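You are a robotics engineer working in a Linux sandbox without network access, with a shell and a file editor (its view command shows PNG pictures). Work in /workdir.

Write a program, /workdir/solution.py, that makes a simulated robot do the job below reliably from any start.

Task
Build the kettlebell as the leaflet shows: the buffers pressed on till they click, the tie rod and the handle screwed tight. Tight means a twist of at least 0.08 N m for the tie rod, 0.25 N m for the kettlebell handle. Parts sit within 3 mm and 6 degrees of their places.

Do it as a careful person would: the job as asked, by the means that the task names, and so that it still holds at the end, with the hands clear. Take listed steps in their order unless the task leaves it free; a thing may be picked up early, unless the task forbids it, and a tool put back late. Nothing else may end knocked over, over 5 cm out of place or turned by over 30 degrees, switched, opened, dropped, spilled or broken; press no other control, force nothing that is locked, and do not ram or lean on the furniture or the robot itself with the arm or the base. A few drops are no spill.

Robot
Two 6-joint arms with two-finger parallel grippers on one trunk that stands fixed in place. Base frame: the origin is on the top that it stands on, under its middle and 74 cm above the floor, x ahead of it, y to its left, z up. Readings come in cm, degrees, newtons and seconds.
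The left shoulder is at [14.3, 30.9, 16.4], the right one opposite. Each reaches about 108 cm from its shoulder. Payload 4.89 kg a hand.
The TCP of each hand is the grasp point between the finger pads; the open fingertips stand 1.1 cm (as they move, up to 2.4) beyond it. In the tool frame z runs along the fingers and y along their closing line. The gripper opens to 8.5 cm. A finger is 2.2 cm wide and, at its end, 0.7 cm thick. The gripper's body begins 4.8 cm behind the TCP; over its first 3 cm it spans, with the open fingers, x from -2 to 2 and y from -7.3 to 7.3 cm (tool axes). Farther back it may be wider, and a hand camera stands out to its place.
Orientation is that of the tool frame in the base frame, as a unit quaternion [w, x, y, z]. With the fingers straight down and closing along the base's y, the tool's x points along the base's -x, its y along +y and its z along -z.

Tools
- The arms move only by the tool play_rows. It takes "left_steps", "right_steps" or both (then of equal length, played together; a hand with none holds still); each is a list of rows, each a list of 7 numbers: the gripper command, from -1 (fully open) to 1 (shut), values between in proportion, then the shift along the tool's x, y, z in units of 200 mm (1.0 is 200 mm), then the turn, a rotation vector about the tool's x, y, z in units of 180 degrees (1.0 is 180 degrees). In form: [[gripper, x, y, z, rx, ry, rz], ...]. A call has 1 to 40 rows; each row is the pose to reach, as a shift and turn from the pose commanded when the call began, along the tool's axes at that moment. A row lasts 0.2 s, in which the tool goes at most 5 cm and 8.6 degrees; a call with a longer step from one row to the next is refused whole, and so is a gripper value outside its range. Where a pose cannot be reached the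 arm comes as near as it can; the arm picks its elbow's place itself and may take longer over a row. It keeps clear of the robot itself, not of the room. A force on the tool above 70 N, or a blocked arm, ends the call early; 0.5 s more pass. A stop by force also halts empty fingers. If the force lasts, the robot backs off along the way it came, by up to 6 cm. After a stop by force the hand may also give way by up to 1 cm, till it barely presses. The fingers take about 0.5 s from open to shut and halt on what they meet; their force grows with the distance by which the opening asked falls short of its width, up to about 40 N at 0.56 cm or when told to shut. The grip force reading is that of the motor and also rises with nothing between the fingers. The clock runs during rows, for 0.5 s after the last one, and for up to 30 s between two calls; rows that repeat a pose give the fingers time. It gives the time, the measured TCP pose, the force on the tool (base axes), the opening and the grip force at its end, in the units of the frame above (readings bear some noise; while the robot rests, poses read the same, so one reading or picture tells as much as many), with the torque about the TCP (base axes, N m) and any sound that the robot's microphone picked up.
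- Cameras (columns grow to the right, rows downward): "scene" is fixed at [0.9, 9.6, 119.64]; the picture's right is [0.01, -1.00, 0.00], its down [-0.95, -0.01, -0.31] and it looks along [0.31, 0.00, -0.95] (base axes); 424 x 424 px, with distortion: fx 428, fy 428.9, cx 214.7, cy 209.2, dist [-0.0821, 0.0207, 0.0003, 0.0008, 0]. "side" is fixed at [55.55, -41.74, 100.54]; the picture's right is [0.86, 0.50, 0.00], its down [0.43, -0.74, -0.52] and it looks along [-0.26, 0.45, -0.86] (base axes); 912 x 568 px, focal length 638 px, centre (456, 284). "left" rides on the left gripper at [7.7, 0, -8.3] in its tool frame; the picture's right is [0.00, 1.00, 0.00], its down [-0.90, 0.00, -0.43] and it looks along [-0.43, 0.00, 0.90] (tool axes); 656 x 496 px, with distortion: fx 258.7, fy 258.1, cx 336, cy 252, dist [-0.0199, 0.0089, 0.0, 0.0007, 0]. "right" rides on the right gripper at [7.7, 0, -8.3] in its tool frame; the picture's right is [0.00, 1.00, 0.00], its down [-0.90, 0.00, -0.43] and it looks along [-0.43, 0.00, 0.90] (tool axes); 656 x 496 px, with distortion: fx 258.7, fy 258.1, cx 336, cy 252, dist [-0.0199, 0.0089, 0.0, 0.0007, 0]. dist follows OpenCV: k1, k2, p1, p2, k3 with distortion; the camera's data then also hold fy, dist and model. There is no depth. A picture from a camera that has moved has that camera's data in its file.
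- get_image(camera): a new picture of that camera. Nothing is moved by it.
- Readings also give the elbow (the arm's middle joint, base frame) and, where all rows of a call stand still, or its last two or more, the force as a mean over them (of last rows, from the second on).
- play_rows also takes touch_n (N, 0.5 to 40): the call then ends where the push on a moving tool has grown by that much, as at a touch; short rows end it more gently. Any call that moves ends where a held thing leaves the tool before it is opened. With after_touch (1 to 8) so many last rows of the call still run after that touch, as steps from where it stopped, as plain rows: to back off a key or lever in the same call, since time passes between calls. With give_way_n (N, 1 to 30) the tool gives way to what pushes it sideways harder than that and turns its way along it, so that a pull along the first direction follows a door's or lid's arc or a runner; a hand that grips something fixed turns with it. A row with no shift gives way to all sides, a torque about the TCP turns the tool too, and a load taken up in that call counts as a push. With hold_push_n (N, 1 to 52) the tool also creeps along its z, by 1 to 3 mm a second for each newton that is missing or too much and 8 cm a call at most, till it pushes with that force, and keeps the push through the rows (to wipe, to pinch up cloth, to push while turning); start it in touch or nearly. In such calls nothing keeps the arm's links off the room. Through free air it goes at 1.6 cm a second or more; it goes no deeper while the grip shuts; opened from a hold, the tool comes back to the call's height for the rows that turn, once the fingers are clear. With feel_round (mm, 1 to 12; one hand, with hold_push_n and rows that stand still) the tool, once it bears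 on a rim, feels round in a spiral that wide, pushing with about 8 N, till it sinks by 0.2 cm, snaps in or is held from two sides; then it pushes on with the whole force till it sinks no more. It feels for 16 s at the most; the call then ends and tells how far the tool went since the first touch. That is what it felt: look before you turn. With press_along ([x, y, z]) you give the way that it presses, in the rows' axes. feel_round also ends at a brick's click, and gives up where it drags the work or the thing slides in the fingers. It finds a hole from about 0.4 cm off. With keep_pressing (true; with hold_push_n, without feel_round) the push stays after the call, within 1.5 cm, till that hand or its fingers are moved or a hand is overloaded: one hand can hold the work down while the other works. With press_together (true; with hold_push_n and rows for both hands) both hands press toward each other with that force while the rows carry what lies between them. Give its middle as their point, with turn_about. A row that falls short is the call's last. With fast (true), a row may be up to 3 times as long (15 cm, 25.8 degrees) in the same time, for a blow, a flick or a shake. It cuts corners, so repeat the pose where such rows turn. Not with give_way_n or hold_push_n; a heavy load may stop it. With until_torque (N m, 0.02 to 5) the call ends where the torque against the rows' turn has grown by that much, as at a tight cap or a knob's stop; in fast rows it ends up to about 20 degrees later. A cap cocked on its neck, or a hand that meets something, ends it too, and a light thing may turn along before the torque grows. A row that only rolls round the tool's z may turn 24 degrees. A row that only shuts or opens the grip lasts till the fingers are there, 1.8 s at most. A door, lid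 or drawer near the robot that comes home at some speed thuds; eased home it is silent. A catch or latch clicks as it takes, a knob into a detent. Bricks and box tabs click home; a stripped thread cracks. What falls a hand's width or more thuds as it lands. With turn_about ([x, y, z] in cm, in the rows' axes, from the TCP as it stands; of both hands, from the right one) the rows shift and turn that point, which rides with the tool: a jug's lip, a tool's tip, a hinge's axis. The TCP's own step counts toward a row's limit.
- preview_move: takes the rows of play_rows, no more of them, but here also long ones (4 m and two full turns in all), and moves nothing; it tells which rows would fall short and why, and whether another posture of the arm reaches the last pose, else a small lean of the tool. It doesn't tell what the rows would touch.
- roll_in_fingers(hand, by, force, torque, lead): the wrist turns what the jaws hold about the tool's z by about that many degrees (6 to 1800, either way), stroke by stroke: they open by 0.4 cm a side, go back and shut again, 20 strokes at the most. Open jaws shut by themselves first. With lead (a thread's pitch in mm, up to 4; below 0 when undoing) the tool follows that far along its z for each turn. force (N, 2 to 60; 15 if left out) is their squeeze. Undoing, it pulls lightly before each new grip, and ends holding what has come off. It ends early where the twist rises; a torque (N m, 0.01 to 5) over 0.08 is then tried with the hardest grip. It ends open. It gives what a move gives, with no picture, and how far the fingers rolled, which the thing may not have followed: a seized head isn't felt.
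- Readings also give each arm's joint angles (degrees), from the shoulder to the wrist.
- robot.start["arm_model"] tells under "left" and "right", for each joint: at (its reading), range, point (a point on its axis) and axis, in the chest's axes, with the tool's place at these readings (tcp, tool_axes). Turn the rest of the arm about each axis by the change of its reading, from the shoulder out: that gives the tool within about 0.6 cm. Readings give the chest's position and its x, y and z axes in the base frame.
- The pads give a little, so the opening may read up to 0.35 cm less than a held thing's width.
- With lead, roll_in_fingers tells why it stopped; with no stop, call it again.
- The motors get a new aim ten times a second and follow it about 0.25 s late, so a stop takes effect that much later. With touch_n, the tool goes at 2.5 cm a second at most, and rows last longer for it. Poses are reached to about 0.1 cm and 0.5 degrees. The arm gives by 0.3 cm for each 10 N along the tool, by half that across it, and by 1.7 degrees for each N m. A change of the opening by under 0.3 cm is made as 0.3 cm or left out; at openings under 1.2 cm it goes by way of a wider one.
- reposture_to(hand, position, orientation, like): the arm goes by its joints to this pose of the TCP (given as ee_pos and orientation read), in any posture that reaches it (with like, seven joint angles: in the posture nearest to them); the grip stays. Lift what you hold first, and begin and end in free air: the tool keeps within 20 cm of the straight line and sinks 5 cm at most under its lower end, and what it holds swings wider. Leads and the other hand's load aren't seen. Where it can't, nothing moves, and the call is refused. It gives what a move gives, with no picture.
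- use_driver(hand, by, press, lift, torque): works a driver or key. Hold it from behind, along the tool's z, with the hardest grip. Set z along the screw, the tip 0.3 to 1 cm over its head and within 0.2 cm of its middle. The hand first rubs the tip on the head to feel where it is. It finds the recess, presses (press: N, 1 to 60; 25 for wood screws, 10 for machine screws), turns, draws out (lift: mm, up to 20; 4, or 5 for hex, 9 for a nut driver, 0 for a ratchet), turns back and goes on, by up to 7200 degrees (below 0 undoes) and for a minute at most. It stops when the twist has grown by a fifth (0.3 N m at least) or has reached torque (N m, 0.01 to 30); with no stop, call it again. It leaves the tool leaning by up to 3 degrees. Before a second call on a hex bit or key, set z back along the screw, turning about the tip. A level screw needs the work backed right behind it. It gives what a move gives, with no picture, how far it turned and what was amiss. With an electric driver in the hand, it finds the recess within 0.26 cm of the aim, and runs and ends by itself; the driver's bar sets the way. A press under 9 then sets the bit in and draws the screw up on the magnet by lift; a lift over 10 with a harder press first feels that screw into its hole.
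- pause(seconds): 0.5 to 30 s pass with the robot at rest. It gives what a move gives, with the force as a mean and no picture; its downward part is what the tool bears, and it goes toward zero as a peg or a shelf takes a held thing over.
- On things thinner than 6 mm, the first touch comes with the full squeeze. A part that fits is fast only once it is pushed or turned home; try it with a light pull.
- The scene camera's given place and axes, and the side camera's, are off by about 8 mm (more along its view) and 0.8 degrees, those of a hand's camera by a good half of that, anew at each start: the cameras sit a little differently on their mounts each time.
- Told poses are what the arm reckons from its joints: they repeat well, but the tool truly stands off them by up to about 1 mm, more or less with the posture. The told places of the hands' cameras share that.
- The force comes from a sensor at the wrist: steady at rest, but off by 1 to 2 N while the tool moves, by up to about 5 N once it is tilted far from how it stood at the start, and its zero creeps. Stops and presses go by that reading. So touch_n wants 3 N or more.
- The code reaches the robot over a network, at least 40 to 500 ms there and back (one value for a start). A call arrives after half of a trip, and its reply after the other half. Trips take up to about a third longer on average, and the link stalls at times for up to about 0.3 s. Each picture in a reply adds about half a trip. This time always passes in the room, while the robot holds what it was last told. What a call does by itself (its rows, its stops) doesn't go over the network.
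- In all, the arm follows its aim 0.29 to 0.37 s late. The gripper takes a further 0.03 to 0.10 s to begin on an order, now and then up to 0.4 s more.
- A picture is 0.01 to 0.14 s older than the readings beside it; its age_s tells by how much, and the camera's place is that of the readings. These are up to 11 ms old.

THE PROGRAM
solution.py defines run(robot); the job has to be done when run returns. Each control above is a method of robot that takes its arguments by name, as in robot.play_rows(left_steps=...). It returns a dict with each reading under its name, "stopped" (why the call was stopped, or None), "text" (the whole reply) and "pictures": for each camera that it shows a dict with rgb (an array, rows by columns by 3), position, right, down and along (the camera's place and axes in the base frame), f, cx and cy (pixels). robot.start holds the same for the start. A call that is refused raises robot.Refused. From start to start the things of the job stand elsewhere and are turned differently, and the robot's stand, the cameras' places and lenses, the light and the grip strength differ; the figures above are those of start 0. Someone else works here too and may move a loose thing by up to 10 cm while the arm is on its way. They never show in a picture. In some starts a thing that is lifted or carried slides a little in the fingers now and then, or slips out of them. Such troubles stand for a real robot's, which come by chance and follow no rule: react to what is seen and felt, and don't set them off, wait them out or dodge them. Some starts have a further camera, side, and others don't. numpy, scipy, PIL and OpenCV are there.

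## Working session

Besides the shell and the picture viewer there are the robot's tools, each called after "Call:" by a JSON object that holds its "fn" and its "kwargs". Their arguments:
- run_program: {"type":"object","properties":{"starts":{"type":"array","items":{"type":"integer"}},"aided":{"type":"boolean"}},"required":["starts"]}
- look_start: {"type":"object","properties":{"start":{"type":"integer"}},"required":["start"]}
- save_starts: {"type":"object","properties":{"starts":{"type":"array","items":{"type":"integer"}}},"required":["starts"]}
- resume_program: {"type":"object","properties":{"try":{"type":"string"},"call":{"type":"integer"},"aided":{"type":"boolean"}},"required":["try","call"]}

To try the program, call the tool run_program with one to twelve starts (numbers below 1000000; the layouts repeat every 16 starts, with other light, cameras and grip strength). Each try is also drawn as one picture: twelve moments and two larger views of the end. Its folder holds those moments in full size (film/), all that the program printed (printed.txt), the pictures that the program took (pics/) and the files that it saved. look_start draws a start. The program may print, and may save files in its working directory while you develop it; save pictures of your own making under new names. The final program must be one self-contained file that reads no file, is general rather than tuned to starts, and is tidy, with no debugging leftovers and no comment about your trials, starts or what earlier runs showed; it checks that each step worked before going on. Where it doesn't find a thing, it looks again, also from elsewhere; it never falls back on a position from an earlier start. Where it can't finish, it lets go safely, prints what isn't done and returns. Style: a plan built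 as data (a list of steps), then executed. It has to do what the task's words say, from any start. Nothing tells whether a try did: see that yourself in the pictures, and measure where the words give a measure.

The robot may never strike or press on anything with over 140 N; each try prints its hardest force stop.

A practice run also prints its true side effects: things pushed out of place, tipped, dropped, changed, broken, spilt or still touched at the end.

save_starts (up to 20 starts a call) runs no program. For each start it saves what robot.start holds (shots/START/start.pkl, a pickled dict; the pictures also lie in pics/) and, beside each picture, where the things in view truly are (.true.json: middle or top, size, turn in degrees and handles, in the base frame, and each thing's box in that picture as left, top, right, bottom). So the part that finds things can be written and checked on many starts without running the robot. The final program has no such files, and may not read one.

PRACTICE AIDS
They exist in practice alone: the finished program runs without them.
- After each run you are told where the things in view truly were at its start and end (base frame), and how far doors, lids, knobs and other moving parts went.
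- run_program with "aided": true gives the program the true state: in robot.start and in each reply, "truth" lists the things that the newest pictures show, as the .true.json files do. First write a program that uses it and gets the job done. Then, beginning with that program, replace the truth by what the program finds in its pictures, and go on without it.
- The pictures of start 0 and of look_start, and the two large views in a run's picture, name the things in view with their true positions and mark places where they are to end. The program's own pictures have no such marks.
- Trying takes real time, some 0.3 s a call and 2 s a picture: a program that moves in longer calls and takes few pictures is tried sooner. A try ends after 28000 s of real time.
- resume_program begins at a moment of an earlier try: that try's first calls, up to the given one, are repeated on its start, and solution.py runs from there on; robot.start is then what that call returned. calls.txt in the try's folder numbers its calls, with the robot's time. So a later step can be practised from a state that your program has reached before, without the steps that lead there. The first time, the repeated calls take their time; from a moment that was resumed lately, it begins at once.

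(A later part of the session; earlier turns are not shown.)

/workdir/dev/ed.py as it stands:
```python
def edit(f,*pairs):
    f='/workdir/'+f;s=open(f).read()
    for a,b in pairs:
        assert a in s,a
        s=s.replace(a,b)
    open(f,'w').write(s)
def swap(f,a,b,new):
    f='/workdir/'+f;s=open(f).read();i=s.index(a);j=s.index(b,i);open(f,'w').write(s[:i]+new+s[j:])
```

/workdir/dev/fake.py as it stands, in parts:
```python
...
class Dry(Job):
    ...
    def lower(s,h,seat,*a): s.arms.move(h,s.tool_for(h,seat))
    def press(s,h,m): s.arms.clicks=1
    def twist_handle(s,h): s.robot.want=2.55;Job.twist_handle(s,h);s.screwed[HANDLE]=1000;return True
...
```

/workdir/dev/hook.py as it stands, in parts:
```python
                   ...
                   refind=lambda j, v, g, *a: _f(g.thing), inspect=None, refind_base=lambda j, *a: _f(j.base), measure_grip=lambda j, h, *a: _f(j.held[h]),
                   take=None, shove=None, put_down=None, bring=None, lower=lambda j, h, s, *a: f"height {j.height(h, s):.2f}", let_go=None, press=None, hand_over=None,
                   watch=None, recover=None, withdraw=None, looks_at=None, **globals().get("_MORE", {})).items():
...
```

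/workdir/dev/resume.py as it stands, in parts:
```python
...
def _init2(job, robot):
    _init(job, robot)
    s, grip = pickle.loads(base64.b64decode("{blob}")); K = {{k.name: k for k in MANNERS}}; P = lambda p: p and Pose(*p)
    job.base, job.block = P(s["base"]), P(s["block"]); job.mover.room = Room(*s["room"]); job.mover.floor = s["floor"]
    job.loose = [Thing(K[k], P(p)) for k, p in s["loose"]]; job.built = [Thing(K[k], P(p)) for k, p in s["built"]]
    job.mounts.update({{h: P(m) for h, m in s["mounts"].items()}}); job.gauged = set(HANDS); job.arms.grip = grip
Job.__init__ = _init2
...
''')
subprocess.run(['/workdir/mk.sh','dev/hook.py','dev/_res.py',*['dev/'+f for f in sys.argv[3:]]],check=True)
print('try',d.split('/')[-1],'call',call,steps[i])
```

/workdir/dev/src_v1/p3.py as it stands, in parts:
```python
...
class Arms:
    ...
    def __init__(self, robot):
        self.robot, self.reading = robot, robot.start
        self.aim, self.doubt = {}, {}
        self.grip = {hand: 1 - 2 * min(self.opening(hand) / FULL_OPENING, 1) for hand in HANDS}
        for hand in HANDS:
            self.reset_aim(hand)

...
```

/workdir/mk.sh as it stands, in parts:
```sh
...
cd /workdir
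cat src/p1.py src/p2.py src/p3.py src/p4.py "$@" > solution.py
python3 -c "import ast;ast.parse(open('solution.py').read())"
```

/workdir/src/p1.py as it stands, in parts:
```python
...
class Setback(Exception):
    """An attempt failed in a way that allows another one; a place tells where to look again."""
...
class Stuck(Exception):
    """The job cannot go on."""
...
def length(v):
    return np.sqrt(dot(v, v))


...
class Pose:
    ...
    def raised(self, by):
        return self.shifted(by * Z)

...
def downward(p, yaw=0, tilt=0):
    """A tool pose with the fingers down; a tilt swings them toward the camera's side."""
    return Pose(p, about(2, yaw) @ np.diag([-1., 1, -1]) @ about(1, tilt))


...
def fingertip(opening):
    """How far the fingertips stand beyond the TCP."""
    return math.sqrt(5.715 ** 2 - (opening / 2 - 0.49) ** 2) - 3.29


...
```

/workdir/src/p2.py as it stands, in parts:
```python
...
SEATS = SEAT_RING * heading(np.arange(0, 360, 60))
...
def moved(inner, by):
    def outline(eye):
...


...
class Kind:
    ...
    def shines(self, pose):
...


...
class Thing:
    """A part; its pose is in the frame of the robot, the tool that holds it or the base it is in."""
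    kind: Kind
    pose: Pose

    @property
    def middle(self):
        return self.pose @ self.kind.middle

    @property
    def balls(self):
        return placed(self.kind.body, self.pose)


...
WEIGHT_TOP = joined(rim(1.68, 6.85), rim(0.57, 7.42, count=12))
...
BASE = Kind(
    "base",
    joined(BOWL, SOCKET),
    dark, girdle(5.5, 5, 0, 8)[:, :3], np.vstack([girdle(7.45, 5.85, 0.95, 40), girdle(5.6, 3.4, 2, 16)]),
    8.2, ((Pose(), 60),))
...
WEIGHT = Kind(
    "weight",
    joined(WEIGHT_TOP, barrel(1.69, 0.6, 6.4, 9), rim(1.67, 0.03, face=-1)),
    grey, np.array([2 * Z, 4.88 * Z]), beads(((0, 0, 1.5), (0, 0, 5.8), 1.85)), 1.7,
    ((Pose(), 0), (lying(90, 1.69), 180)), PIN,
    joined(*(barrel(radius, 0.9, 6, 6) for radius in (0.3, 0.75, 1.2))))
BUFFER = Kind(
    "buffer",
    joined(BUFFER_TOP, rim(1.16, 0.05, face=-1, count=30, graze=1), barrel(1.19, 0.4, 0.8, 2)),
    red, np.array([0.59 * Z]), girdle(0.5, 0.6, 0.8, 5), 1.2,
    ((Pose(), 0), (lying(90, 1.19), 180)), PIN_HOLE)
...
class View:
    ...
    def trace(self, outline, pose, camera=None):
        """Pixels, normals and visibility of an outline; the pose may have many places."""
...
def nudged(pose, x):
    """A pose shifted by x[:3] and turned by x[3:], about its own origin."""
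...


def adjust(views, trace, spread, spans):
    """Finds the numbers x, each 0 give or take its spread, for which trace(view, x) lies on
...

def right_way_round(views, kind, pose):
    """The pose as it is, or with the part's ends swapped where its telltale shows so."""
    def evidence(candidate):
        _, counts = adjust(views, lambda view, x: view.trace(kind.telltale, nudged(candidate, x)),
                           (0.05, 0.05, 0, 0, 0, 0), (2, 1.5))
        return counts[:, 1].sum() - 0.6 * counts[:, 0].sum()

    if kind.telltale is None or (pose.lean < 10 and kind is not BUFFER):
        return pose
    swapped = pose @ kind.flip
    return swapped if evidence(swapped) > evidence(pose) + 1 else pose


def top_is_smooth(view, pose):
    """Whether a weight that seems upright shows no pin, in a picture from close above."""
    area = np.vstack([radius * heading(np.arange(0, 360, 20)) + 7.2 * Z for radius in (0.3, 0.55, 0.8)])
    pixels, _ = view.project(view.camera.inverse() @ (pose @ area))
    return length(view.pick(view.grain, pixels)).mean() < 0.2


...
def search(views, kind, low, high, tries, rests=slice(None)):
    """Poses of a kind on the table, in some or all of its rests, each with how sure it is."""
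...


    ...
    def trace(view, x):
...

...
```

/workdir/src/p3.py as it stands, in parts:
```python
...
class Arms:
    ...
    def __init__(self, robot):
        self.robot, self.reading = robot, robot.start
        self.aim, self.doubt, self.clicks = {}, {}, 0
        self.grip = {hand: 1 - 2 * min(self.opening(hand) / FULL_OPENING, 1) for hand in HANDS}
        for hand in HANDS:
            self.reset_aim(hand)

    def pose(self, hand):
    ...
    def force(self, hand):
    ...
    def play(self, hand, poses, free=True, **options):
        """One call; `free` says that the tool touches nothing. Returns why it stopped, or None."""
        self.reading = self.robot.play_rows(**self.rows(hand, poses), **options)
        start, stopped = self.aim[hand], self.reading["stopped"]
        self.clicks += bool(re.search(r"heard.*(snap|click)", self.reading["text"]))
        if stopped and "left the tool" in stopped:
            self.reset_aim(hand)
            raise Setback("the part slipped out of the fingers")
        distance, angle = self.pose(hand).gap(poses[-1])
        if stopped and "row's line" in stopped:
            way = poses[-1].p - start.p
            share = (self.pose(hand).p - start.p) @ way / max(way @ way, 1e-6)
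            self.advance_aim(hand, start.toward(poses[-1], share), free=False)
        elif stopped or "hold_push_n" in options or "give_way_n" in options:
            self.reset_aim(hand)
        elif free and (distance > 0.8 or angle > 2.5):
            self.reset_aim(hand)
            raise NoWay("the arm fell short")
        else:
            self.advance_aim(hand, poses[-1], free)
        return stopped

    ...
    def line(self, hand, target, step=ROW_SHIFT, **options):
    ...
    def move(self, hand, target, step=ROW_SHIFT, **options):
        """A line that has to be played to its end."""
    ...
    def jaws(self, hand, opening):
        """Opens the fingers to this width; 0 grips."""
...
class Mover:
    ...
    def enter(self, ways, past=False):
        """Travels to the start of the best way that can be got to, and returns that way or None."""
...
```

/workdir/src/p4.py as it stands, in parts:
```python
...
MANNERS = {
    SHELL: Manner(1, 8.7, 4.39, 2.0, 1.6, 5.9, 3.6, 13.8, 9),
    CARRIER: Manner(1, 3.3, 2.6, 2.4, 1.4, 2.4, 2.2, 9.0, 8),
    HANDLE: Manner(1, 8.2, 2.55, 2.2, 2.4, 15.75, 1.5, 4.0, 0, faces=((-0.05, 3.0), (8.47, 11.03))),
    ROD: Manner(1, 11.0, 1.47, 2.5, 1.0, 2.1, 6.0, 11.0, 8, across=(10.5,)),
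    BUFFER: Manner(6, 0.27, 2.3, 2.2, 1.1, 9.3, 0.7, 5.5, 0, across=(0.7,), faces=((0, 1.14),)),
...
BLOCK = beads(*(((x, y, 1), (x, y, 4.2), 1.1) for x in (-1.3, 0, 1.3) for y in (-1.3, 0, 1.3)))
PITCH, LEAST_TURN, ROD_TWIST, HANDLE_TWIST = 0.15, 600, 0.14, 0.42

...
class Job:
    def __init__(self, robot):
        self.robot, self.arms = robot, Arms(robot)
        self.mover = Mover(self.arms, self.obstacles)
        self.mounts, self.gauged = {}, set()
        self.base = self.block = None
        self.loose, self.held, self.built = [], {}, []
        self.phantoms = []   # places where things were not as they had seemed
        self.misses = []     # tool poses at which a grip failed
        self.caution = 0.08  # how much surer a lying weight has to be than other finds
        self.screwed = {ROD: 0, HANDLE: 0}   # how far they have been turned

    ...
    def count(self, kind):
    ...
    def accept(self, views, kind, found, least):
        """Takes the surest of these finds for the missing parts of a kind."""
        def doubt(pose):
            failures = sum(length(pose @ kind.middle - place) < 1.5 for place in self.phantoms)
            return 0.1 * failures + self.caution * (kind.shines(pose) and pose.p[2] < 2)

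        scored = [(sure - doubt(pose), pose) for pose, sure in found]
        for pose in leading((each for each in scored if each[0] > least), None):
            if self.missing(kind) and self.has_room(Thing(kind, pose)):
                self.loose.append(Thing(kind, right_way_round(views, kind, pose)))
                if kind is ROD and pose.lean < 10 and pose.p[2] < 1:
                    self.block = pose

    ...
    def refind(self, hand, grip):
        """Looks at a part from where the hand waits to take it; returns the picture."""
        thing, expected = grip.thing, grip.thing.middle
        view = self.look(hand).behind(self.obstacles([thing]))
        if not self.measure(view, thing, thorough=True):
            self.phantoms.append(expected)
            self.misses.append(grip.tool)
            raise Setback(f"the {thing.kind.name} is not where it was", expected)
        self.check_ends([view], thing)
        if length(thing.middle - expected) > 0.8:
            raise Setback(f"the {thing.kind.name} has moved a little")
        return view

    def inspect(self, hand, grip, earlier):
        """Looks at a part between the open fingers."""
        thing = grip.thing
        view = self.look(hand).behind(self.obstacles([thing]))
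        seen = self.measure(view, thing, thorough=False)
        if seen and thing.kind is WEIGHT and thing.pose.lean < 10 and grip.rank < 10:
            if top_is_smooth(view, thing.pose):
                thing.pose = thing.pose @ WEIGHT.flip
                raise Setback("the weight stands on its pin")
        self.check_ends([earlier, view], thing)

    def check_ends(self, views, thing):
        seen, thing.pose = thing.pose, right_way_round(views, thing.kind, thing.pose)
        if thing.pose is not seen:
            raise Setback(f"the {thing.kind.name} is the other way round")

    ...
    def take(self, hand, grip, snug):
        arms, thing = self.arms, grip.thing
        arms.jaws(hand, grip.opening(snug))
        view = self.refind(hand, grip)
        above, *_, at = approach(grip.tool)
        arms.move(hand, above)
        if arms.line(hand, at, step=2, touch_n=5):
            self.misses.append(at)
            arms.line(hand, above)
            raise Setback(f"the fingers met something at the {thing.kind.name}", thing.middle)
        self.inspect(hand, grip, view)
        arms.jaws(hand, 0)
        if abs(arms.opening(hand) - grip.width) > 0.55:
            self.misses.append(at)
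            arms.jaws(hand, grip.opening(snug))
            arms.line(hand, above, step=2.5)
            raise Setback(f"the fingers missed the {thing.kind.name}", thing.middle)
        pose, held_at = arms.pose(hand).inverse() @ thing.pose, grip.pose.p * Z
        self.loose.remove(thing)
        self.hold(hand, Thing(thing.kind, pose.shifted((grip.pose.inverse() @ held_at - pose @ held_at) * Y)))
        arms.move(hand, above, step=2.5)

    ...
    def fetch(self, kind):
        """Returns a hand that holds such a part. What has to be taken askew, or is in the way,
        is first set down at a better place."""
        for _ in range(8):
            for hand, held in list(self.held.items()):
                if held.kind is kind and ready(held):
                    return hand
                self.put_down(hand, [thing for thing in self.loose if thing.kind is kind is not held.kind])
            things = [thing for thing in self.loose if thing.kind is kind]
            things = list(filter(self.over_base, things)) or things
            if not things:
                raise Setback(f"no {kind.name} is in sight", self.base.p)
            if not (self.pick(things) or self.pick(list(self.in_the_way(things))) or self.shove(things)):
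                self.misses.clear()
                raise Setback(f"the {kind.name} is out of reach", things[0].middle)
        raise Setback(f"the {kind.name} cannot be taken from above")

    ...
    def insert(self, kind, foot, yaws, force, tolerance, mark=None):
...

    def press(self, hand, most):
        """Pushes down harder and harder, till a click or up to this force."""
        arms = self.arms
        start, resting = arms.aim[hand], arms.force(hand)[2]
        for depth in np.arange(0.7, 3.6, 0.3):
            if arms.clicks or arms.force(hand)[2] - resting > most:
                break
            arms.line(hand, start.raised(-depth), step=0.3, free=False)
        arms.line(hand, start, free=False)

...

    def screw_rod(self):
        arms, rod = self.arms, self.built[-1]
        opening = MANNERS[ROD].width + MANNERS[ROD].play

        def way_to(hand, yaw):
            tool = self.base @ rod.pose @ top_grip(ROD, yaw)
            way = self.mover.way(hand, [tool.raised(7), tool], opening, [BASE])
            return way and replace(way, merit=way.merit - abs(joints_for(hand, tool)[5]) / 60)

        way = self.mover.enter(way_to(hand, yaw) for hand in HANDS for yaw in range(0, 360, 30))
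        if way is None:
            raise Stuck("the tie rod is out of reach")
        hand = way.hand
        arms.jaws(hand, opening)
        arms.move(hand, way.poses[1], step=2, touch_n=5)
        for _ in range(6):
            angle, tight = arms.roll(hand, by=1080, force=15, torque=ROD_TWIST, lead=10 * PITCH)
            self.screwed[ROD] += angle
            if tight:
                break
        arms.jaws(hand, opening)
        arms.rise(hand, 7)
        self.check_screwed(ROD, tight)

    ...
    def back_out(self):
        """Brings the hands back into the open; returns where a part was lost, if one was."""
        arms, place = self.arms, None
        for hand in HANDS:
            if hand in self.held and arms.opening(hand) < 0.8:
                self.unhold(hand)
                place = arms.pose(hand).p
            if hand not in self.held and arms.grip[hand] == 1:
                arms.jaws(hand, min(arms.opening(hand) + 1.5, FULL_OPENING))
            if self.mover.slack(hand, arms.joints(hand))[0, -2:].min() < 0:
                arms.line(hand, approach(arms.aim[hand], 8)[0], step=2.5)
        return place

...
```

```bash
cd /workdir && grep -n "other way round" runs/0*/log.txt | cut -c1-120; awk 'NR>=215 && NR<=330' runs/026_start30/log.txt | grep -v "^ *#.* [LR] [0-9]*r" | cut -c1-150; cat dev/w7.py
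```

```text
runs/019_start1/log.txt:419:      ! Setback the weight lies the other way round
runs/019_start1/log.txt:420:    ! Setback the weight lies the other way round
runs/019_start1/log.txt:421:  ! Setback the weight lies the other way round
runs/019_start3/log.txt:589:      ! Setback the weight lies the other way round
runs/019_start3/log.txt:590:    ! Setback the weight lies the other way round
runs/019_start3/log.txt:591:  ! Setback the weight lies the other way round
runs/026_start30/log.txt:487:      ! Setback the weight is the other way round
runs/026_start30/log.txt:488:    ! Setback the weight is the other way round
runs/026_start30/log.txt:489:  ! Setback the weight is the other way round
runs/026_start30/log.txt:500:      ! Setback the weight is the other way round
runs/026_start30/log.txt:501:    ! Setback the weight is the other way round
runs/026_start30/log.txt:502:  ! Setback the weight is the other way round
      #113 LOOK v36 left
      = [v34, v35, v36]  (0.3s)
    > scan [v34, v35, v36] [26.92 -5.59] [54.92 22.41]
      search weight [40.9 10.9]0.37 [41.9  7. ]0.32 [52.4 -5.5]0.23 [54.2 14. ]0.21 [36.8  4.2]0.32 [40.8 12.9]0.59 [37.2  6.4]0.28 [43.1  5.2]0.22 [3
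      adjust x[0. 0. 0. 0. 0. 0.] sup 0.34 n[39 16]
      adjust x[-0.   -0.03  0.    0.    0.    0.  ] sup 0.59 n[33 24]
      =  missing [] (4.0s)
    > scan [v34, v35, v36] [ 14.92 -17.59] [66.92 34.41]
      =  missing [] (0.0s)
    =   (4.3s)
  =   (4.3s)
> bring weight [2.05 3.55 2.4 ] [60, 240] f
  > take left weight<[35.02 33.44  0.  ] yaw 0.0 lean 0.0> rank 0 False
    > refind left weight<[35.02 33.44  0.  ] yaw 0.0 lean 0.0> rank 0
      #117 LOOK v37 left
      settle [-0.16 -0.08  0.  ] 0.66
      = v37 weight<[34.86 33.37  0.  ] yaw 0.0 lean 0.0> (0.0s)
    > inspect left weight<[34.86 33.37  0.  ] yaw 0.0 lean 0.0> rank 0 v37
      #120 LOOK v38 left
      settle [0.05 0.   0.  ] 0.66
  #125 LOOK v39 left
  > refind_base v39
    adjust x[-0.03  0.02  0.    0.    0.   -0.24] sup 0.91 n[250 236]
    =  <[37.25 -3.19  0.  ] yaw -3.4 lean 0.0> (0.0s)
  adjust x[ 0.04 -0.01  0.    0.    0.    0.  ] sup 0.89 n[118 112]
  > measure_grip left [v39]
    adjust x[ 0.02 -0.01 -0.04  0.14 -0.45  0.  ] sup 0.65 n[54 40]
    adjust x[-0.13 -0.02  0.06 -0.07  0.93  0.  ] sup 0.68 n[54 42]
    adjust x[-0.14 -0.02 -0.73 -0.08  0.97  0.  ] sup 0.68 n[54 42]
    adjust x[ 0.06 -0.02 -0.02 -0.11 -1.98  0.  ] sup 0.64 n[56 41]
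    adjust x[ 0.08 -0.04  0.1  -0.32 -1.07  0.  ] sup 0.43 n[57 28]
    adjust x[ 0.03 -0.02  0.06 -0.02  0.13  0.  ] sup 0.36 n[58 24]
    =  weight<[-0.04 -0.    7.71] yaw -90.2 lean 179.7> (0.1s)
  = [left, <[39.55  0.22  2.4 ] yaw -123.2 lean 0.0>]  (0.5s)
> lower left <[39.55  0.22  2.4 ] yaw -123.2 lean 0.0> 6 0.45
  #128 LOOK v40 left
  > measure_grip left [v40]
    adjust x[ 0.01  0.03 -0.03  0.29  0.11  0.  ] sup 0.70 n[55 44]
    adjust x[-0.19  0.01  0.14  0.07  1.63  0.  ] sup 0.71 n[54 44]
    adjust x[-0.2   0.01 -0.65  0.07  1.69  0.  ] sup 0.71 n[54 44]
    adjust x[ 0.02 -0.03  0.   -0.23 -1.27  0.  ] sup 0.52 n[57 34]
    adjust x[ 0.06 -0.02 -0.01 -0.13 -2.75  0.  ] sup 0.39 n[58 26]
    adjust x[ 0.   -0.01 -0.11 -0.16 -0.35  0.  ] sup 0.51 n[57 33]
    =  weight<[-0.01 -0.    7.68] yaw -90.2 lean 179.7> (0.1s)
  =  height 0.09 (0.1s)
> let_go left [2.05 3.55 2.4 ]
===== insert_weight (2,) call 133
> bring weight [-2.05  3.55  2.4 ] [120, 300] f
  > take left weight<[ 22.46 -18.32   0.  ] yaw 0.0 lean 0.0> rank 0 False
    > refind left weight<[ 22.46 -18.32   0.  ] yaw 0.0 lean 0.0> rank 0
      #138 LOOK v41 left
      settle [0.05 0.07 0.  ] 0.66
      = v41 weight<[ 22.51 -18.24   0.  ] yaw 0.0 lean 0.0> (0.1s)
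    > inspect left weight<[ 22.51 -18.24   0.  ] yaw 0.0 lean 0.0> rank 0 v41
      #141 LOOK v42 left
      settle [-0.05 -0.05  0.  ] 0.55
  #146 LOOK v43 left
  > refind_base v43
    adjust x[-0.    0.02  0.    0.    0.   -0.17] sup 0.84 n[273 236]
    =  <[37.25 -3.17  0.  ] yaw -3.5 lean 0.0> (0.0s)
  adjust x[0.05 0.   0.   0.   0.   0.  ] sup 0.81 n[99 87]
  > measure_grip left [v43]
    adjust x[ 0.05 -0.04 -0.03 -0.32 -0.03  0.  ] sup 0.66 n[54 41]
    adjust x[-0.09 -0.03  0.08 -0.1   1.03  0.  ] sup 0.63 n[55 40]
    adjust x[-0.09 -0.03 -0.71 -0.1   1.05  0.  ] sup 0.63 n[55 40]
    adjust x[ 0.08 -0.01 -0.4   0.02 -0.44  0.  ] sup 0.71 n[54 44]
    adjust x[ 0.03 -0.03 -0.14 -0.2  -1.32  0.  ] sup 0.47 n[56 30]
    adjust x[ 0.11 -0.01  0.01  0.11 -0.81  0.  ] sup 0.51 n[57 33]
    =  weight<[-0.06 -0.    7.75] yaw 45.0 lean 179.7> (0.1s)
  = [left, <[35.47  0.5   2.4 ] yaw -18.6 lean 0.0>]  (0.5s)
> lower left <[35.47  0.5   2.4 ] yaw -18.6 lean 0.0> 6 0.45
  #149 LOOK v44 left
  > measure_grip left [v44]
    adjust x[ 0.09  0.01 -0.08  0.24 -0.69  0.  ] sup 0.70 n[53 43]
    adjust x[-0.13  0.03  0.11  0.29  0.96  0.  ] sup 0.58 n[54 36]
    adjust x[-0.14  0.03 -0.68  0.29  0.98  0.  ] sup 0.60 n[54 37]
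    adjust x[ 0.08  0.   -0.07  0.05 -1.73  0.  ] sup 0.57 n[55 36]
    adjust x[ 0.   -0.02 -0.09  0.24 -2.21  0.  ] sup 0.49 n[55 31]
    adjust x[ 0.08  0.01 -0.05  0.14 -0.08  0.  ] sup 0.44 n[56 28]
    =  weight<[-0.04 -0.02  7.67] yaw 45.0 lean 179.3> (0.1s)
  =  height 0.11 (0.1s)
> let_go left [-2.05  3.55  2.4 ]
===== insert_weight (3,) call 154
> bring weight [-4.1  0.   2.4] [180, 360] f
from off import *
import re,collections
def ev(views,kind,c):
    _,n=adjust(views,lambda view,x:view.trace(kind.telltale,nudged(c,x)),(0.05,0.05,0,0,0,0),(2,1.5));return n.sum(0)
S=collections.defaultdict(list)
for d in sorted(glob.glob('/workdir/runs/019_*')+glob.glob('/workdir/runs/02[2-5]_*')):
    L=[l.strip() for l in open(d+'/log.txt')]
    for i,l in enumerate(L):
        m=re.match(r'> take \w+ (weight|buffer)<\[(.*?)\].*lean (\S+)>',l)
        if not m: continue
        vs=[]
        for x in L[i+1:i+25]:
            if x.startswith(('!','>')) and 'refind' not in x: break
            vs+=re.findall(r'LOOK v(\d+)',x)
        if len(vs)<2: continue
        out=[]
        for n in vs[:2]:
            job,v=job_at(d.split('/')[-1],int(n));xy=np.array(m[2].split(),float);k=KINDS[m[1]]
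            t=min((t for t in job.loose if t.kind is k),key=lambda t:min(length(q.p-xy) for q in (t.pose,)));w=v.behind(job.obstacles([t]))
            job.measure(w,t,n==vs[0]);a,b=ev([w],k,t.pose),ev([w],k,t.pose@k.flip);out.append((a,b,round(a[1]-.6*a[0]-b[1]+.6*b[0],1)))
        if float(m[3])>10: print(d[-11:],vs[:2],m[1],m[3],*out)
        else: S[m[1]].append((out[0][2],out[1][2],d[-11:],vs[1],out[1][0],out[1][1]))
for k,s in S.items():
    print(k,len(s),'far',np.sort([x[0] for x in s])[:12],'close',np.sort([x[1] for x in s])[:12],np.median([x[1] for x in s]));print(sorted(s,key=lambda x:x[1])[:4])
```

```bash
cd /workdir && awk 'NR>=470 && NR<=545' runs/026_start30/log.txt | cut -c1-150; cd dev; python3 w7.py 2>&1 | cut -c1-200 | head -40
```

```text
      adjust x[0. 0. 0. 0. 0. 0.] sup 0.00 n[0 0]
    #222 t380 R 2r  [44.06  9.46  2.85] y-47.0 l15.0 w3.36 F[0.3 0.5 0.6] T[-0.16  0.04  0.03]  
    #223 t382 R 6r  [42.01 11.59 13.79] y-47.0 l15.2 w3.36 F[ 0.5  0.  -5.6] T[-0.06  0.04  0.01]  
  > put_down right []
    #224 t386 R 4r  [35.   21.41 13.91] y-29.3 l14.9 w3.36 F[ 1.4  0.4 -5.6] T[-0.09  0.16  0.  ]  
    #226 t390 R 6r {'touch_n': 8} [35.05 21.45  4.83] y-29.6 l14.9 w3.36 F[ 0.4  0.6 -5.2] T[-0.13  0.04  0.01]  
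    #227 t393 R 9r {'touch_n': 4} [35.03 21.41  2.87] y-29.6 l14.9 w3.36 F[ 0.1  0.6 -2.6] T[-0.06  0.08  0.02] stopped in row 9 (right hand): the for
    #228 t394 R 2r  [35.03 21.41  2.86] y-29.6 l14.9 w5.56 F[1.  0.1 0. ] T[-0.01  0.2   0.01]  
    #229 t396 R 6r  [32.49 22.79 13.83] y-29.4 l14.9 w5.56 F[ 0.2  0.5 -0.8] T[-0.07  0.03  0.02]  
  #230 t399 R 10r  [45.45 15.39 13.63] y-30.4 l45.1 w5.56 F[ 1.7 -0.3 -0.7] T[0.06 0.23 0.04]  
  > take right weight<[31.02 23.72  1.69] yaw 60.0 lean 90.0> rank 45 False
    #232 t400 R 2r  [45.43 15.39 13.63] y-30.4 l45.1 w5.56 F[ 1.7  0.1 -0.4] T[0.   0.21 0.08]  
    > refind right weight<[31.02 23.72  1.69] yaw 60.0 lean 90.0> rank 45
      #233 LOOK v57 right
      settle [0.23 0.36 0.  ] 0.40
      adjust x[0. 0. 0. 0. 0. 0.] sup 0.00 n[0 0]
      adjust x[-0.    0.01  0.    0.    0.    0.  ] sup 0.22 n[15  5]
      ! Setback the weight is the other way round
    ! Setback the weight is the other way round
  ! Setback the weight is the other way round
> recover None
> bring weight [ 2.05 -3.55  2.4 ] [300, 480] f
  #234 t403 R 12r  [27.34 26.68 13.92] y-33.7 l29.9 w5.56 F[ 0.8  1.1 -0.2] T[-0.15  0.14 -0.06]  
  > take right weight<[36.99 20.28  1.69] yaw 56.5 lean 90.0> rank 60 False
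    #236 t404 R 2r  [27.35 26.66 13.92] y-33.7 l29.8 w5.56 F[1.  0.8 0.2] T[-0.1   0.17 -0.04]  
    > refind right weight<[36.99 20.28  1.69] yaw 56.5 lean 90.0> rank 60
      #237 LOOK v58 right
      settle [0.25 0.31 0.  ] 0.48
      adjust x[0. 0. 0. 0. 0. 0.] sup 0.00 n[0 0]
      adjust x[0.03 0.02 0.   0.   0.   0.  ] sup 0.23 n[14  5]
      ! Setback the weight is the other way round
    ! Setback the weight is the other way round
  ! Setback the weight is the other way round
> recover None
> bring weight [ 2.05 -3.55  2.4 ] [300, 480] f
  #238 t408 R 12r  [45.72 15.74 13.65] y-29.7 l44.9 w5.56 F[ 1.6  0.2 -0.8] T[0.01 0.24 0.08]  
  > take right weight<[31.26 24.01  1.69] yaw 60.2 lean 90.0> rank 45 False
    #240 t409 R 2r  [45.69 15.75 13.65] y-29.7 l45.0 w5.56 F[ 1.8  0.1 -0.5] T[0.   0.25 0.09]  
    > refind right weight<[31.26 24.01  1.69] yaw 60.2 lean 90.0> rank 45
      #241 LOOK v59 right
      settle [-0.11  0.06  0.  ] 0.40
      adjust x[0. 0. 0. 0. 0. 0.] sup 0.00 n[0 0]
      adjust x[-0.01  0.02  0.    0.    0.    0.  ] sup 0.43 n[15 10]
      = v59 weight<[31.16 24.07  1.69] yaw 61.0 lean 90.0> (0.2s)
    #242 t410 R 2r  [45.67 16.04 13.7 ] y-29.2 l45.0 w5.56 F[ 2.   0.5 -0.4] T[-0.03  0.23  0.13]  
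    #243 t417 R 9r {'touch_n': 5} [35.99 21.38  2.68] y-29.2 l45.0 w5.56 F[ 2.7 -0.9 -0.3] T[0.1  0.3  0.05]  
    > inspect right weight<[31.16 24.07  1.69] yaw 61.0 lean 90.0> rank 45 v59
      #244 LOOK v60 right
      settle [-0.04 -0.03  0.  ] 0.47
      adjust x[0. 0. 0. 0. 0. 0.] sup 0.00 n[0 0]
      adjust x[-0.  0.  0.  0.  0.  0.] sup 0.50 n[28 18]
    #245 t418 R 2r  [36.01 21.35  2.7 ] y-29.2 l45.0 w3.4 F[ 2.4 -1.3  0.6] T[0.04 0.19 0.02]  
    #246 t421 R 8r  [45.68 16.01 13.72] y-29.1 l44.7 w3.4 F[ 1.5  0.2 -6.2] T[-0.02  0.19  0.08]  
  > put_down right []
    #247 t427 R 14r  [44.95 25.95 16.6 ] y0.3 l44.7 w3.36 F[ 1.8  2.  -5.3] T[-0.2   0.25 -0.19]  
    #249 t431 R 6r {'touch_n': 8} [45.05 25.99  7.5 ] y-0.1 l44.9 w3.36 F[ 1.7  2.1 -4.5] T[-0.23  0.34 -0.19]  
    #250 t432 R 9r {'touch_n': 4} [45.02 26.03  7.43] y-0.1 l45.0 w3.4 F[ 2.5  2.2 -0.9] T[-0.24  0.23 -0.2 ] stopped in row 3 (right hand): the force
    #251 t434 R 2r  [45.03 26.02  7.42] y-0.1 l45.0 w5.65 F[ 2.8  2.  -1.2] T[-0.21  0.24 -0.17]  
    #252 t436 R 7r  [34.02 26.02 16.5 ] y0.1 l45.1 w5.65 F[ 3.2  1.6 -1.3] T[-0.15  0.26 -0.15]  
  #253 t439 R 10r  [45.98 26.04 18.65] y-44.8 l0.1 w5.65 F[ 0.6 -0.2  0.3] T[0.03 0.12 0.02]  
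  > take right weight<[46. 26.  0.] yaw 90.1 lean 0.0> rank 0 False
    #255 t440 R 2r  [45.97 26.04 18.65] y-44.8 l0.1 w5.65 F[ 0.6 -0.7  0.1] T[0.1  0.12 0.02]  
    > refind right weight<[46. 26.  0.] yaw 90.1 lean 0.0> rank 0
      #256 LOOK v61 right
      settle [ 0.08 -0.01  0.  ] 0.51
      = v61 weight<[46.08 25.99  0.  ] yaw 90.1 lean 0.0> (0.0s)
    #257 t441 R 2r  [46.05 25.96 18.66] y-44.8 l0.1 w5.65 F[ 0.9 -0.8  0. ] T[0.12 0.16 0.02]  
    #258 t446 R 7r {'touch_n': 5} [46.08 25.97  7.7 ] y-44.8 l0.1 w5.65 F[ 0.6 -0.5 -0.1] T[0.09 0.11 0.04]  
    > inspect right weight<[46.08 25.99  0.  ] yaw 90.1 lean 0.0> rank 0 v61
      #259 LOOK v62 right
      settle [ 0.02 -0.05  0.  ] 0.66
    #260 t448 R 2r  [46.09 25.98  7.73] y-44.8 l0.3 w3.36 F[ 0.8 -0.5  1.2] T[0.16 0.19 0.05]  
    #261 t449 R 6r  [46.09 26.01 18.65] y-44.8 l0.1 w3.36 F[ 0.7  0.  -5.5] T[0.01 0.14 0.01]  
  #262 t452 R 11r  [40.82 -6.   20.75] y26.4 l0.5 w3.36 F[ 1.1 -0.1 -5.1] T[0.03 0.19 0.02]  
  #264 LOOK v63 right
  > refind_base v63
/022_start1 ['59', '60'] weight 90.0 (array([15, 13]), array([0, 0]), np.float64(4.0)) (array([13,  9]), array([0, 0]), np.float64(1.2))
/022_start6 ['58', '59'] weight 90.0 (array([15, 10]), array([0, 0]), np.float64(1.0)) (array([15, 13]), array([0, 0]), np.float64(4.0))
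/022_start6 ['60', '61'] weight 90.0 (array([15, 11]), array([0, 0]), np.float64(2.0)) (array([11,  8]), array([0, 0]), np.float64(1.4))
025_start23 ['65', '66'] weight 90.0 (array([9, 8]), array([11,  6]), np.float64(3.2)) (array([0, 0]), array([13,  4]), np.float64(3.8))
025_start23 ['67', '68'] weight 90.0 (array([9, 6]), array([11,  0]), np.float64(7.2)) (array([0, 0]), array([13,  9]), np.float64(-1.2))
025_start23 ['69', '70'] weight 90.0 (array([11,  9]), array([11,  0]), np.float64(9.0)) (array([0, 0]), array([13,  3]), np.float64(4.8))
025_start23 ['71', '72'] weight 90.0 (array([9, 7]), array([11,  2]), np.float64(6.2)) (array([0, 0]), array([13,  5]), np.float64(2.8))
025_start23 ['73', '74'] weight 90.0 (array([15, 14]), array([0, 0]), np.float64(5.0)) (array([13, 10]), array([0, 0]), np.float64(2.2))
025_start29 ['56', '57'] weight 90.0 (array([15, 11]), array([5, 0]), np.float64(5.0)) (array([5, 4]), array([9, 4]), np.float64(2.4))
025_start30 ['56', '57'] weight 90.0 (array([15, 12]), array([0, 0]), np.float64(3.0)) (array([15, 10]), array([0, 0]), np.float64(1.0))
025_start30 ['132', '133'] weight 90.0 (array([15, 10]), array([1, 1]), np.float64(0.6)) (array([7, 1]), array([7, 6]), np.float64(-5.0))
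weight 94 far [-5.  -5.  -5.  -4.4 -3.4 -3.  -2.4 -2.4 -2.  -2.  -1.4 -1. ] close [-5.  -4.4 -4.4 -4.  -4.  -3.4 -3.4 -3.  -2.4 -2.4 -2.4 -2. ] 0.6
[(np.float64(3.0), np.float64(-5.0), '025_start23', '55', array([15,  4]), array([0, 0])), (np.float64(2.0), np.float64(-4.4), '/022_start5', '42', array([14,  4]), array([0, 0])), (np.float64(2.6), n
buffer 87 far [-7.2 -7.2 -7.2 -7.2 -7.2 -7.2 -7.2 -6.2  4.8  5.   5.6  6.2] close [-7.2 -7.2 -7.2 -7.2 -7.2 -6.2 -6.2 -6.2  0.   4.2  5.6  5.8] 9.2
[(np.float64(-7.2), np.float64(-7.2), '/022_start2', '85', array([0, 0]), array([18, 18])), (np.float64(-7.2), np.float64(-7.2), '/022_start2', '91', array([0, 0]), array([18, 18])), (np.float64(-7.2)
```

```bash
cd /workdir/dev && cat > _e.py <<'E'
from ed import *
# ends: running evidence
edit('src/p2.py',('''    kind: Kind
    pose: Pose

    @property
    def middle(self):
        return self.pose @''','''    kind: Kind
    pose: Pose
    proof: float = 0   # how much speaks for its ends being this way round

    @property
    def middle(self):
        return self.pose @'''))
swap('src/p2.py','def right_way_round','def top_is_smooth','''def ends_swapped(views, thing):
    """Adds up what pictures show of a part's telltale, and swaps its ends if that speaks against them."""
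    def evidence(pose):
        _, counts = adjust(views, lambda view, x: view.trace(thing.kind.telltale, nudged(pose, x)),
                           (0.05, 0.05, 0, 0, 0, 0), (2, 1.5))
        return counts[:, 1].sum() - 0.6 * counts[:, 0].sum()

    if thing.kind.telltale is None or (thing.pose.lean < 10 and thing.kind is not BUFFER):
        return False
    swapped = thing.pose @ thing.kind.flip
    thing.proof += evidence(thing.pose) - evidence(swapped)
    if thing.proof >= -1:
        return False
    thing.pose, thing.proof = swapped, -thing.proof
    return True


''')
edit('src/p4.py',
('''                self.loose.append(Thing(kind, right_way_round(views, kind, pose)))
''','''                self.loose.append(Thing(kind, pose))
                ends_swapped(views, self.loose[-1])
'''),
('''"""Looks at a part from where the hand waits to take it; returns the picture."""''','''"""Looks at a part from where the hand waits to take it."""'''),
('''        self.check_ends([view], thing)
        if length(thing.middle - expected) > 0.8:
            raise Setback(f"the {thing.kind.name} has moved a little")
        return view

    def inspect(self, hand, grip, earlier):''','''        if ends_swapped([view], thing):
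            raise Setback(f"the {thing.kind.name} is the other way round")
        if length(thing.middle - expected) > 0.8:
            raise Setback(f"the {thing.kind.name} has moved a little")

    def inspect(self, hand, grip):'''),
('''        self.check_ends([earlier, view], thing)

    def check_ends(self, views, thing):
        seen, thing.pose = thing.pose, right_way_round(views, thing.kind, thing.pose)
        if thing.pose is not seen:
            raise''','''        if ends_swapped([view], thing):
            raise'''),
('        view = self.refind(hand, grip)\n','        self.refind(hand, grip)\n'),
('self.inspect(hand, grip, view)','self.inspect(hand, grip)'),
# drops
('''        self.caution = 0.08  # how much surer a lying weight has to be than other finds
''','''        self.drops = []      # places where a part left the fingers
        self.caution = 0.08  # how much surer than other finds a weight has to be that lies far from these
'''),
('''            failures = sum(length(pose @ kind.middle - place) < 1.5 for place in self.phantoms)
            return 0.1 * failures + self.caution * (kind.shines(pose) and pose.p[2] < 2)
''','''            middle = pose @ kind.middle
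            failures = sum(length(middle - place) < 1.5 for place in self.phantoms)
            stray = all(length((middle - place)[:2]) > 15 for place in self.drops)
            return 0.1 * failures + self.caution * (stray and kind.shines(pose) and middle[2] < 2)
'''),
('''is in sight", self.base.p)''','''is in sight", [self.base.p, *self.drops][-1])'''),
('''                place = arms.pose(hand).p
''','''                place = arms.pose(hand).p
                self.drops.append(place)
'''),
)
swap('src/p4.py','    def press(self, hand, most):','    def screw_rod(self):','''    def push_on(self, buffer):
        """Pushes on a buffer with shut fingers, harder and harder till it clicks."""
        arms, place = self.arms, self.base @ buffer.pose.p + (1.2 + fingertip(0)) * Z
        tops = [downward(place, self.base.yaw + yaw) for yaw in range(0, 360, 30)]
        way = self.mover.enter(self.mover.way(hand, [top.raised(6), top], 0.1, [BASE])
                               for hand in HANDS for top in tops)
        if way is None:
            raise Stuck("a buffer is out of reach")
        hand, (above, top) = way.hand, way.poses
        arms.jaws(hand, 0)
        arms.move(hand, top.raised(1.5))
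        arms.line(hand, top.raised(-0.5), step=0.2, touch_n=4, free=False)
        start, resting, clicks = arms.aim[hand], arms.force(hand)[2], arms.clicks
        for depth in np.arange(0.7, 3.6, 0.3):
            if arms.clicks > clicks or arms.force(hand)[2] - resting > BUFFER_PUSH:
                break
            arms.line(hand, start.raised(-depth), step=0.3, free=False)
        arms.move(hand, above, step=2.5)

    def press_buffer(self, k):
        pin = moved(WEIGHT_TOP, SEATS[k] + MANNERS[WEIGHT].seat * Z)
        self.insert(BUFFER, SEATS[k] + MANNERS[BUFFER].seat * Z, (60 * k, 60 * k + 180), 4, 0.42, pin)
        newest_first = [part for part in self.built[::-1] if part.kind is BUFFER]
        for buffer in newest_first:
            if self.arms.clicks <= k:
                self.push_on(buffer)
        if self.arms.clicks <= k:
            self.built.remove(newest_first[0])
            raise Setback("the buffer did not click", self.base.p)

''')
edit('src/p4.py',('PITCH, LEAST_TURN, ROD_TWIST, HANDLE_TWIST = 0.15, 600, 0.14, 0.42','BUFFER_PUSH, ROD_TWIST, HANDLE_TWIST = 52, 0.14, 0.42\nPITCH, LEAST_TURN = 0.15, 600'))
edit('src/p3.py',('''        self.clicks += bool(re.search(r"heard.*(snap|click)", self.reading["text"]))
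''','''        heard = " ".join(re.findall(r"heard.*", self.reading["text"]))
        self.clicks += bool(re.search("snap|click", heard)) - ("pop" in heard)
'''),
('''        self.aim, self.doubt, self.clicks = {}, {}, 0
''','''        self.aim, self.doubt = {}, {}
        self.clicks = 0   # the fits that were heard to click home, less those that popped off again
'''))
edit('dev/hook.py',('let_go=None, press=None','let_go=None, push_on=None'))
edit('dev/fake.py',('def press(s,h,m): s.arms.clicks=1','def push_on(s,b): s.robot.want=0;Job.push_on(s,b);s.arms.clicks=s.count(BUFFER)'))
edit('dev/resume.py',('job.arms.grip = grip','job.arms.grip = grip; job.arms.clicks = job.count(BUFFER)'))
E
python3 _e.py && cd .. && ./mk.sh dev/hook.py && cd dev && (python3 fake.py 0 1 2 3 4 5 6 7 > f1.txt 2>&1 & python3 fake.py 8 9 10 11 12 13 14 15 > f2.txt 2>&1; wait; cat f1.txt f2.txt | cut -c1-200)
```

```text
0 ok calls 352 rows 1717 noway 11 ['relay weight 15->lean0', 'relay weight 30->lean0', 'relay buffer 15->lean0', 'relay buffer 15->lean0'] 24s
1 ok calls 320 rows 1624 noway 9 ['relay buffer 15->lean0'] 15s
2 ok calls 365 rows 1802 noway 8 ['relay weight 15->lean0', 'relay weight 15->lean0', 'relay buffer 30->lean0', 'relay shell 0->lean0', 'snug buffer', 'relay buffer 30->lean0'] 27s
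3 ok calls 318 rows 1517 noway 6 ['relay weight 15->lean0'] 9s
4 ok calls 321 rows 1607 noway 2 ['relay buffer 30->lean0'] 9s
5 ok calls 327 rows 1570 noway 5 ['relay weight 15->lean0', 'relay buffer 30->lean0'] 16s
6 ok calls 364 rows 1778 noway 7 ['relay weight 30->lean0', 'relay weight 30->lean0', 'relay buffer 15->lean0', 'relay buffer 15->lean0', 'relay buffer 15->lean0'] 34s
7 ok calls 331 rows 1589 noway 35 ['relay weight 15->lean0', 'relay weight 30->lean0'] 20s
8 ok calls 313 rows 1439 noway 0 ['relay buffer 45->lean0'] 7s
9 ok calls 317 rows 1493 noway 4 ['relay buffer 15->lean0'] 8s
10 ok calls 331 rows 1633 noway 1 ['relay buffer 15->lean0', 'relay buffer 15->lean0'] 14s
11 ok calls 316 rows 1549 noway 6 ['relay weight 30->lean0'] 12s
12 ok calls 328 rows 1536 noway 1 ['relay weight 15->lean0', 'relay weight 15->lean0'] 13s
13 ok calls 329 rows 1580 noway 1 ['relay weight 15->lean0', 'relay buffer 15->lean0', 'one watch'] 14s
14 ok calls 326 rows 1590 noway 2 ['relay weight 15->lean0', 'relay handle 90->lean96', 'one watch'] 12s
15 ok calls 332 rows 1558 noway 5 ['relay weight 15->lean0', 'relay buffer 15->lean0', 'relay buffer 30->lean0'] 17s
```

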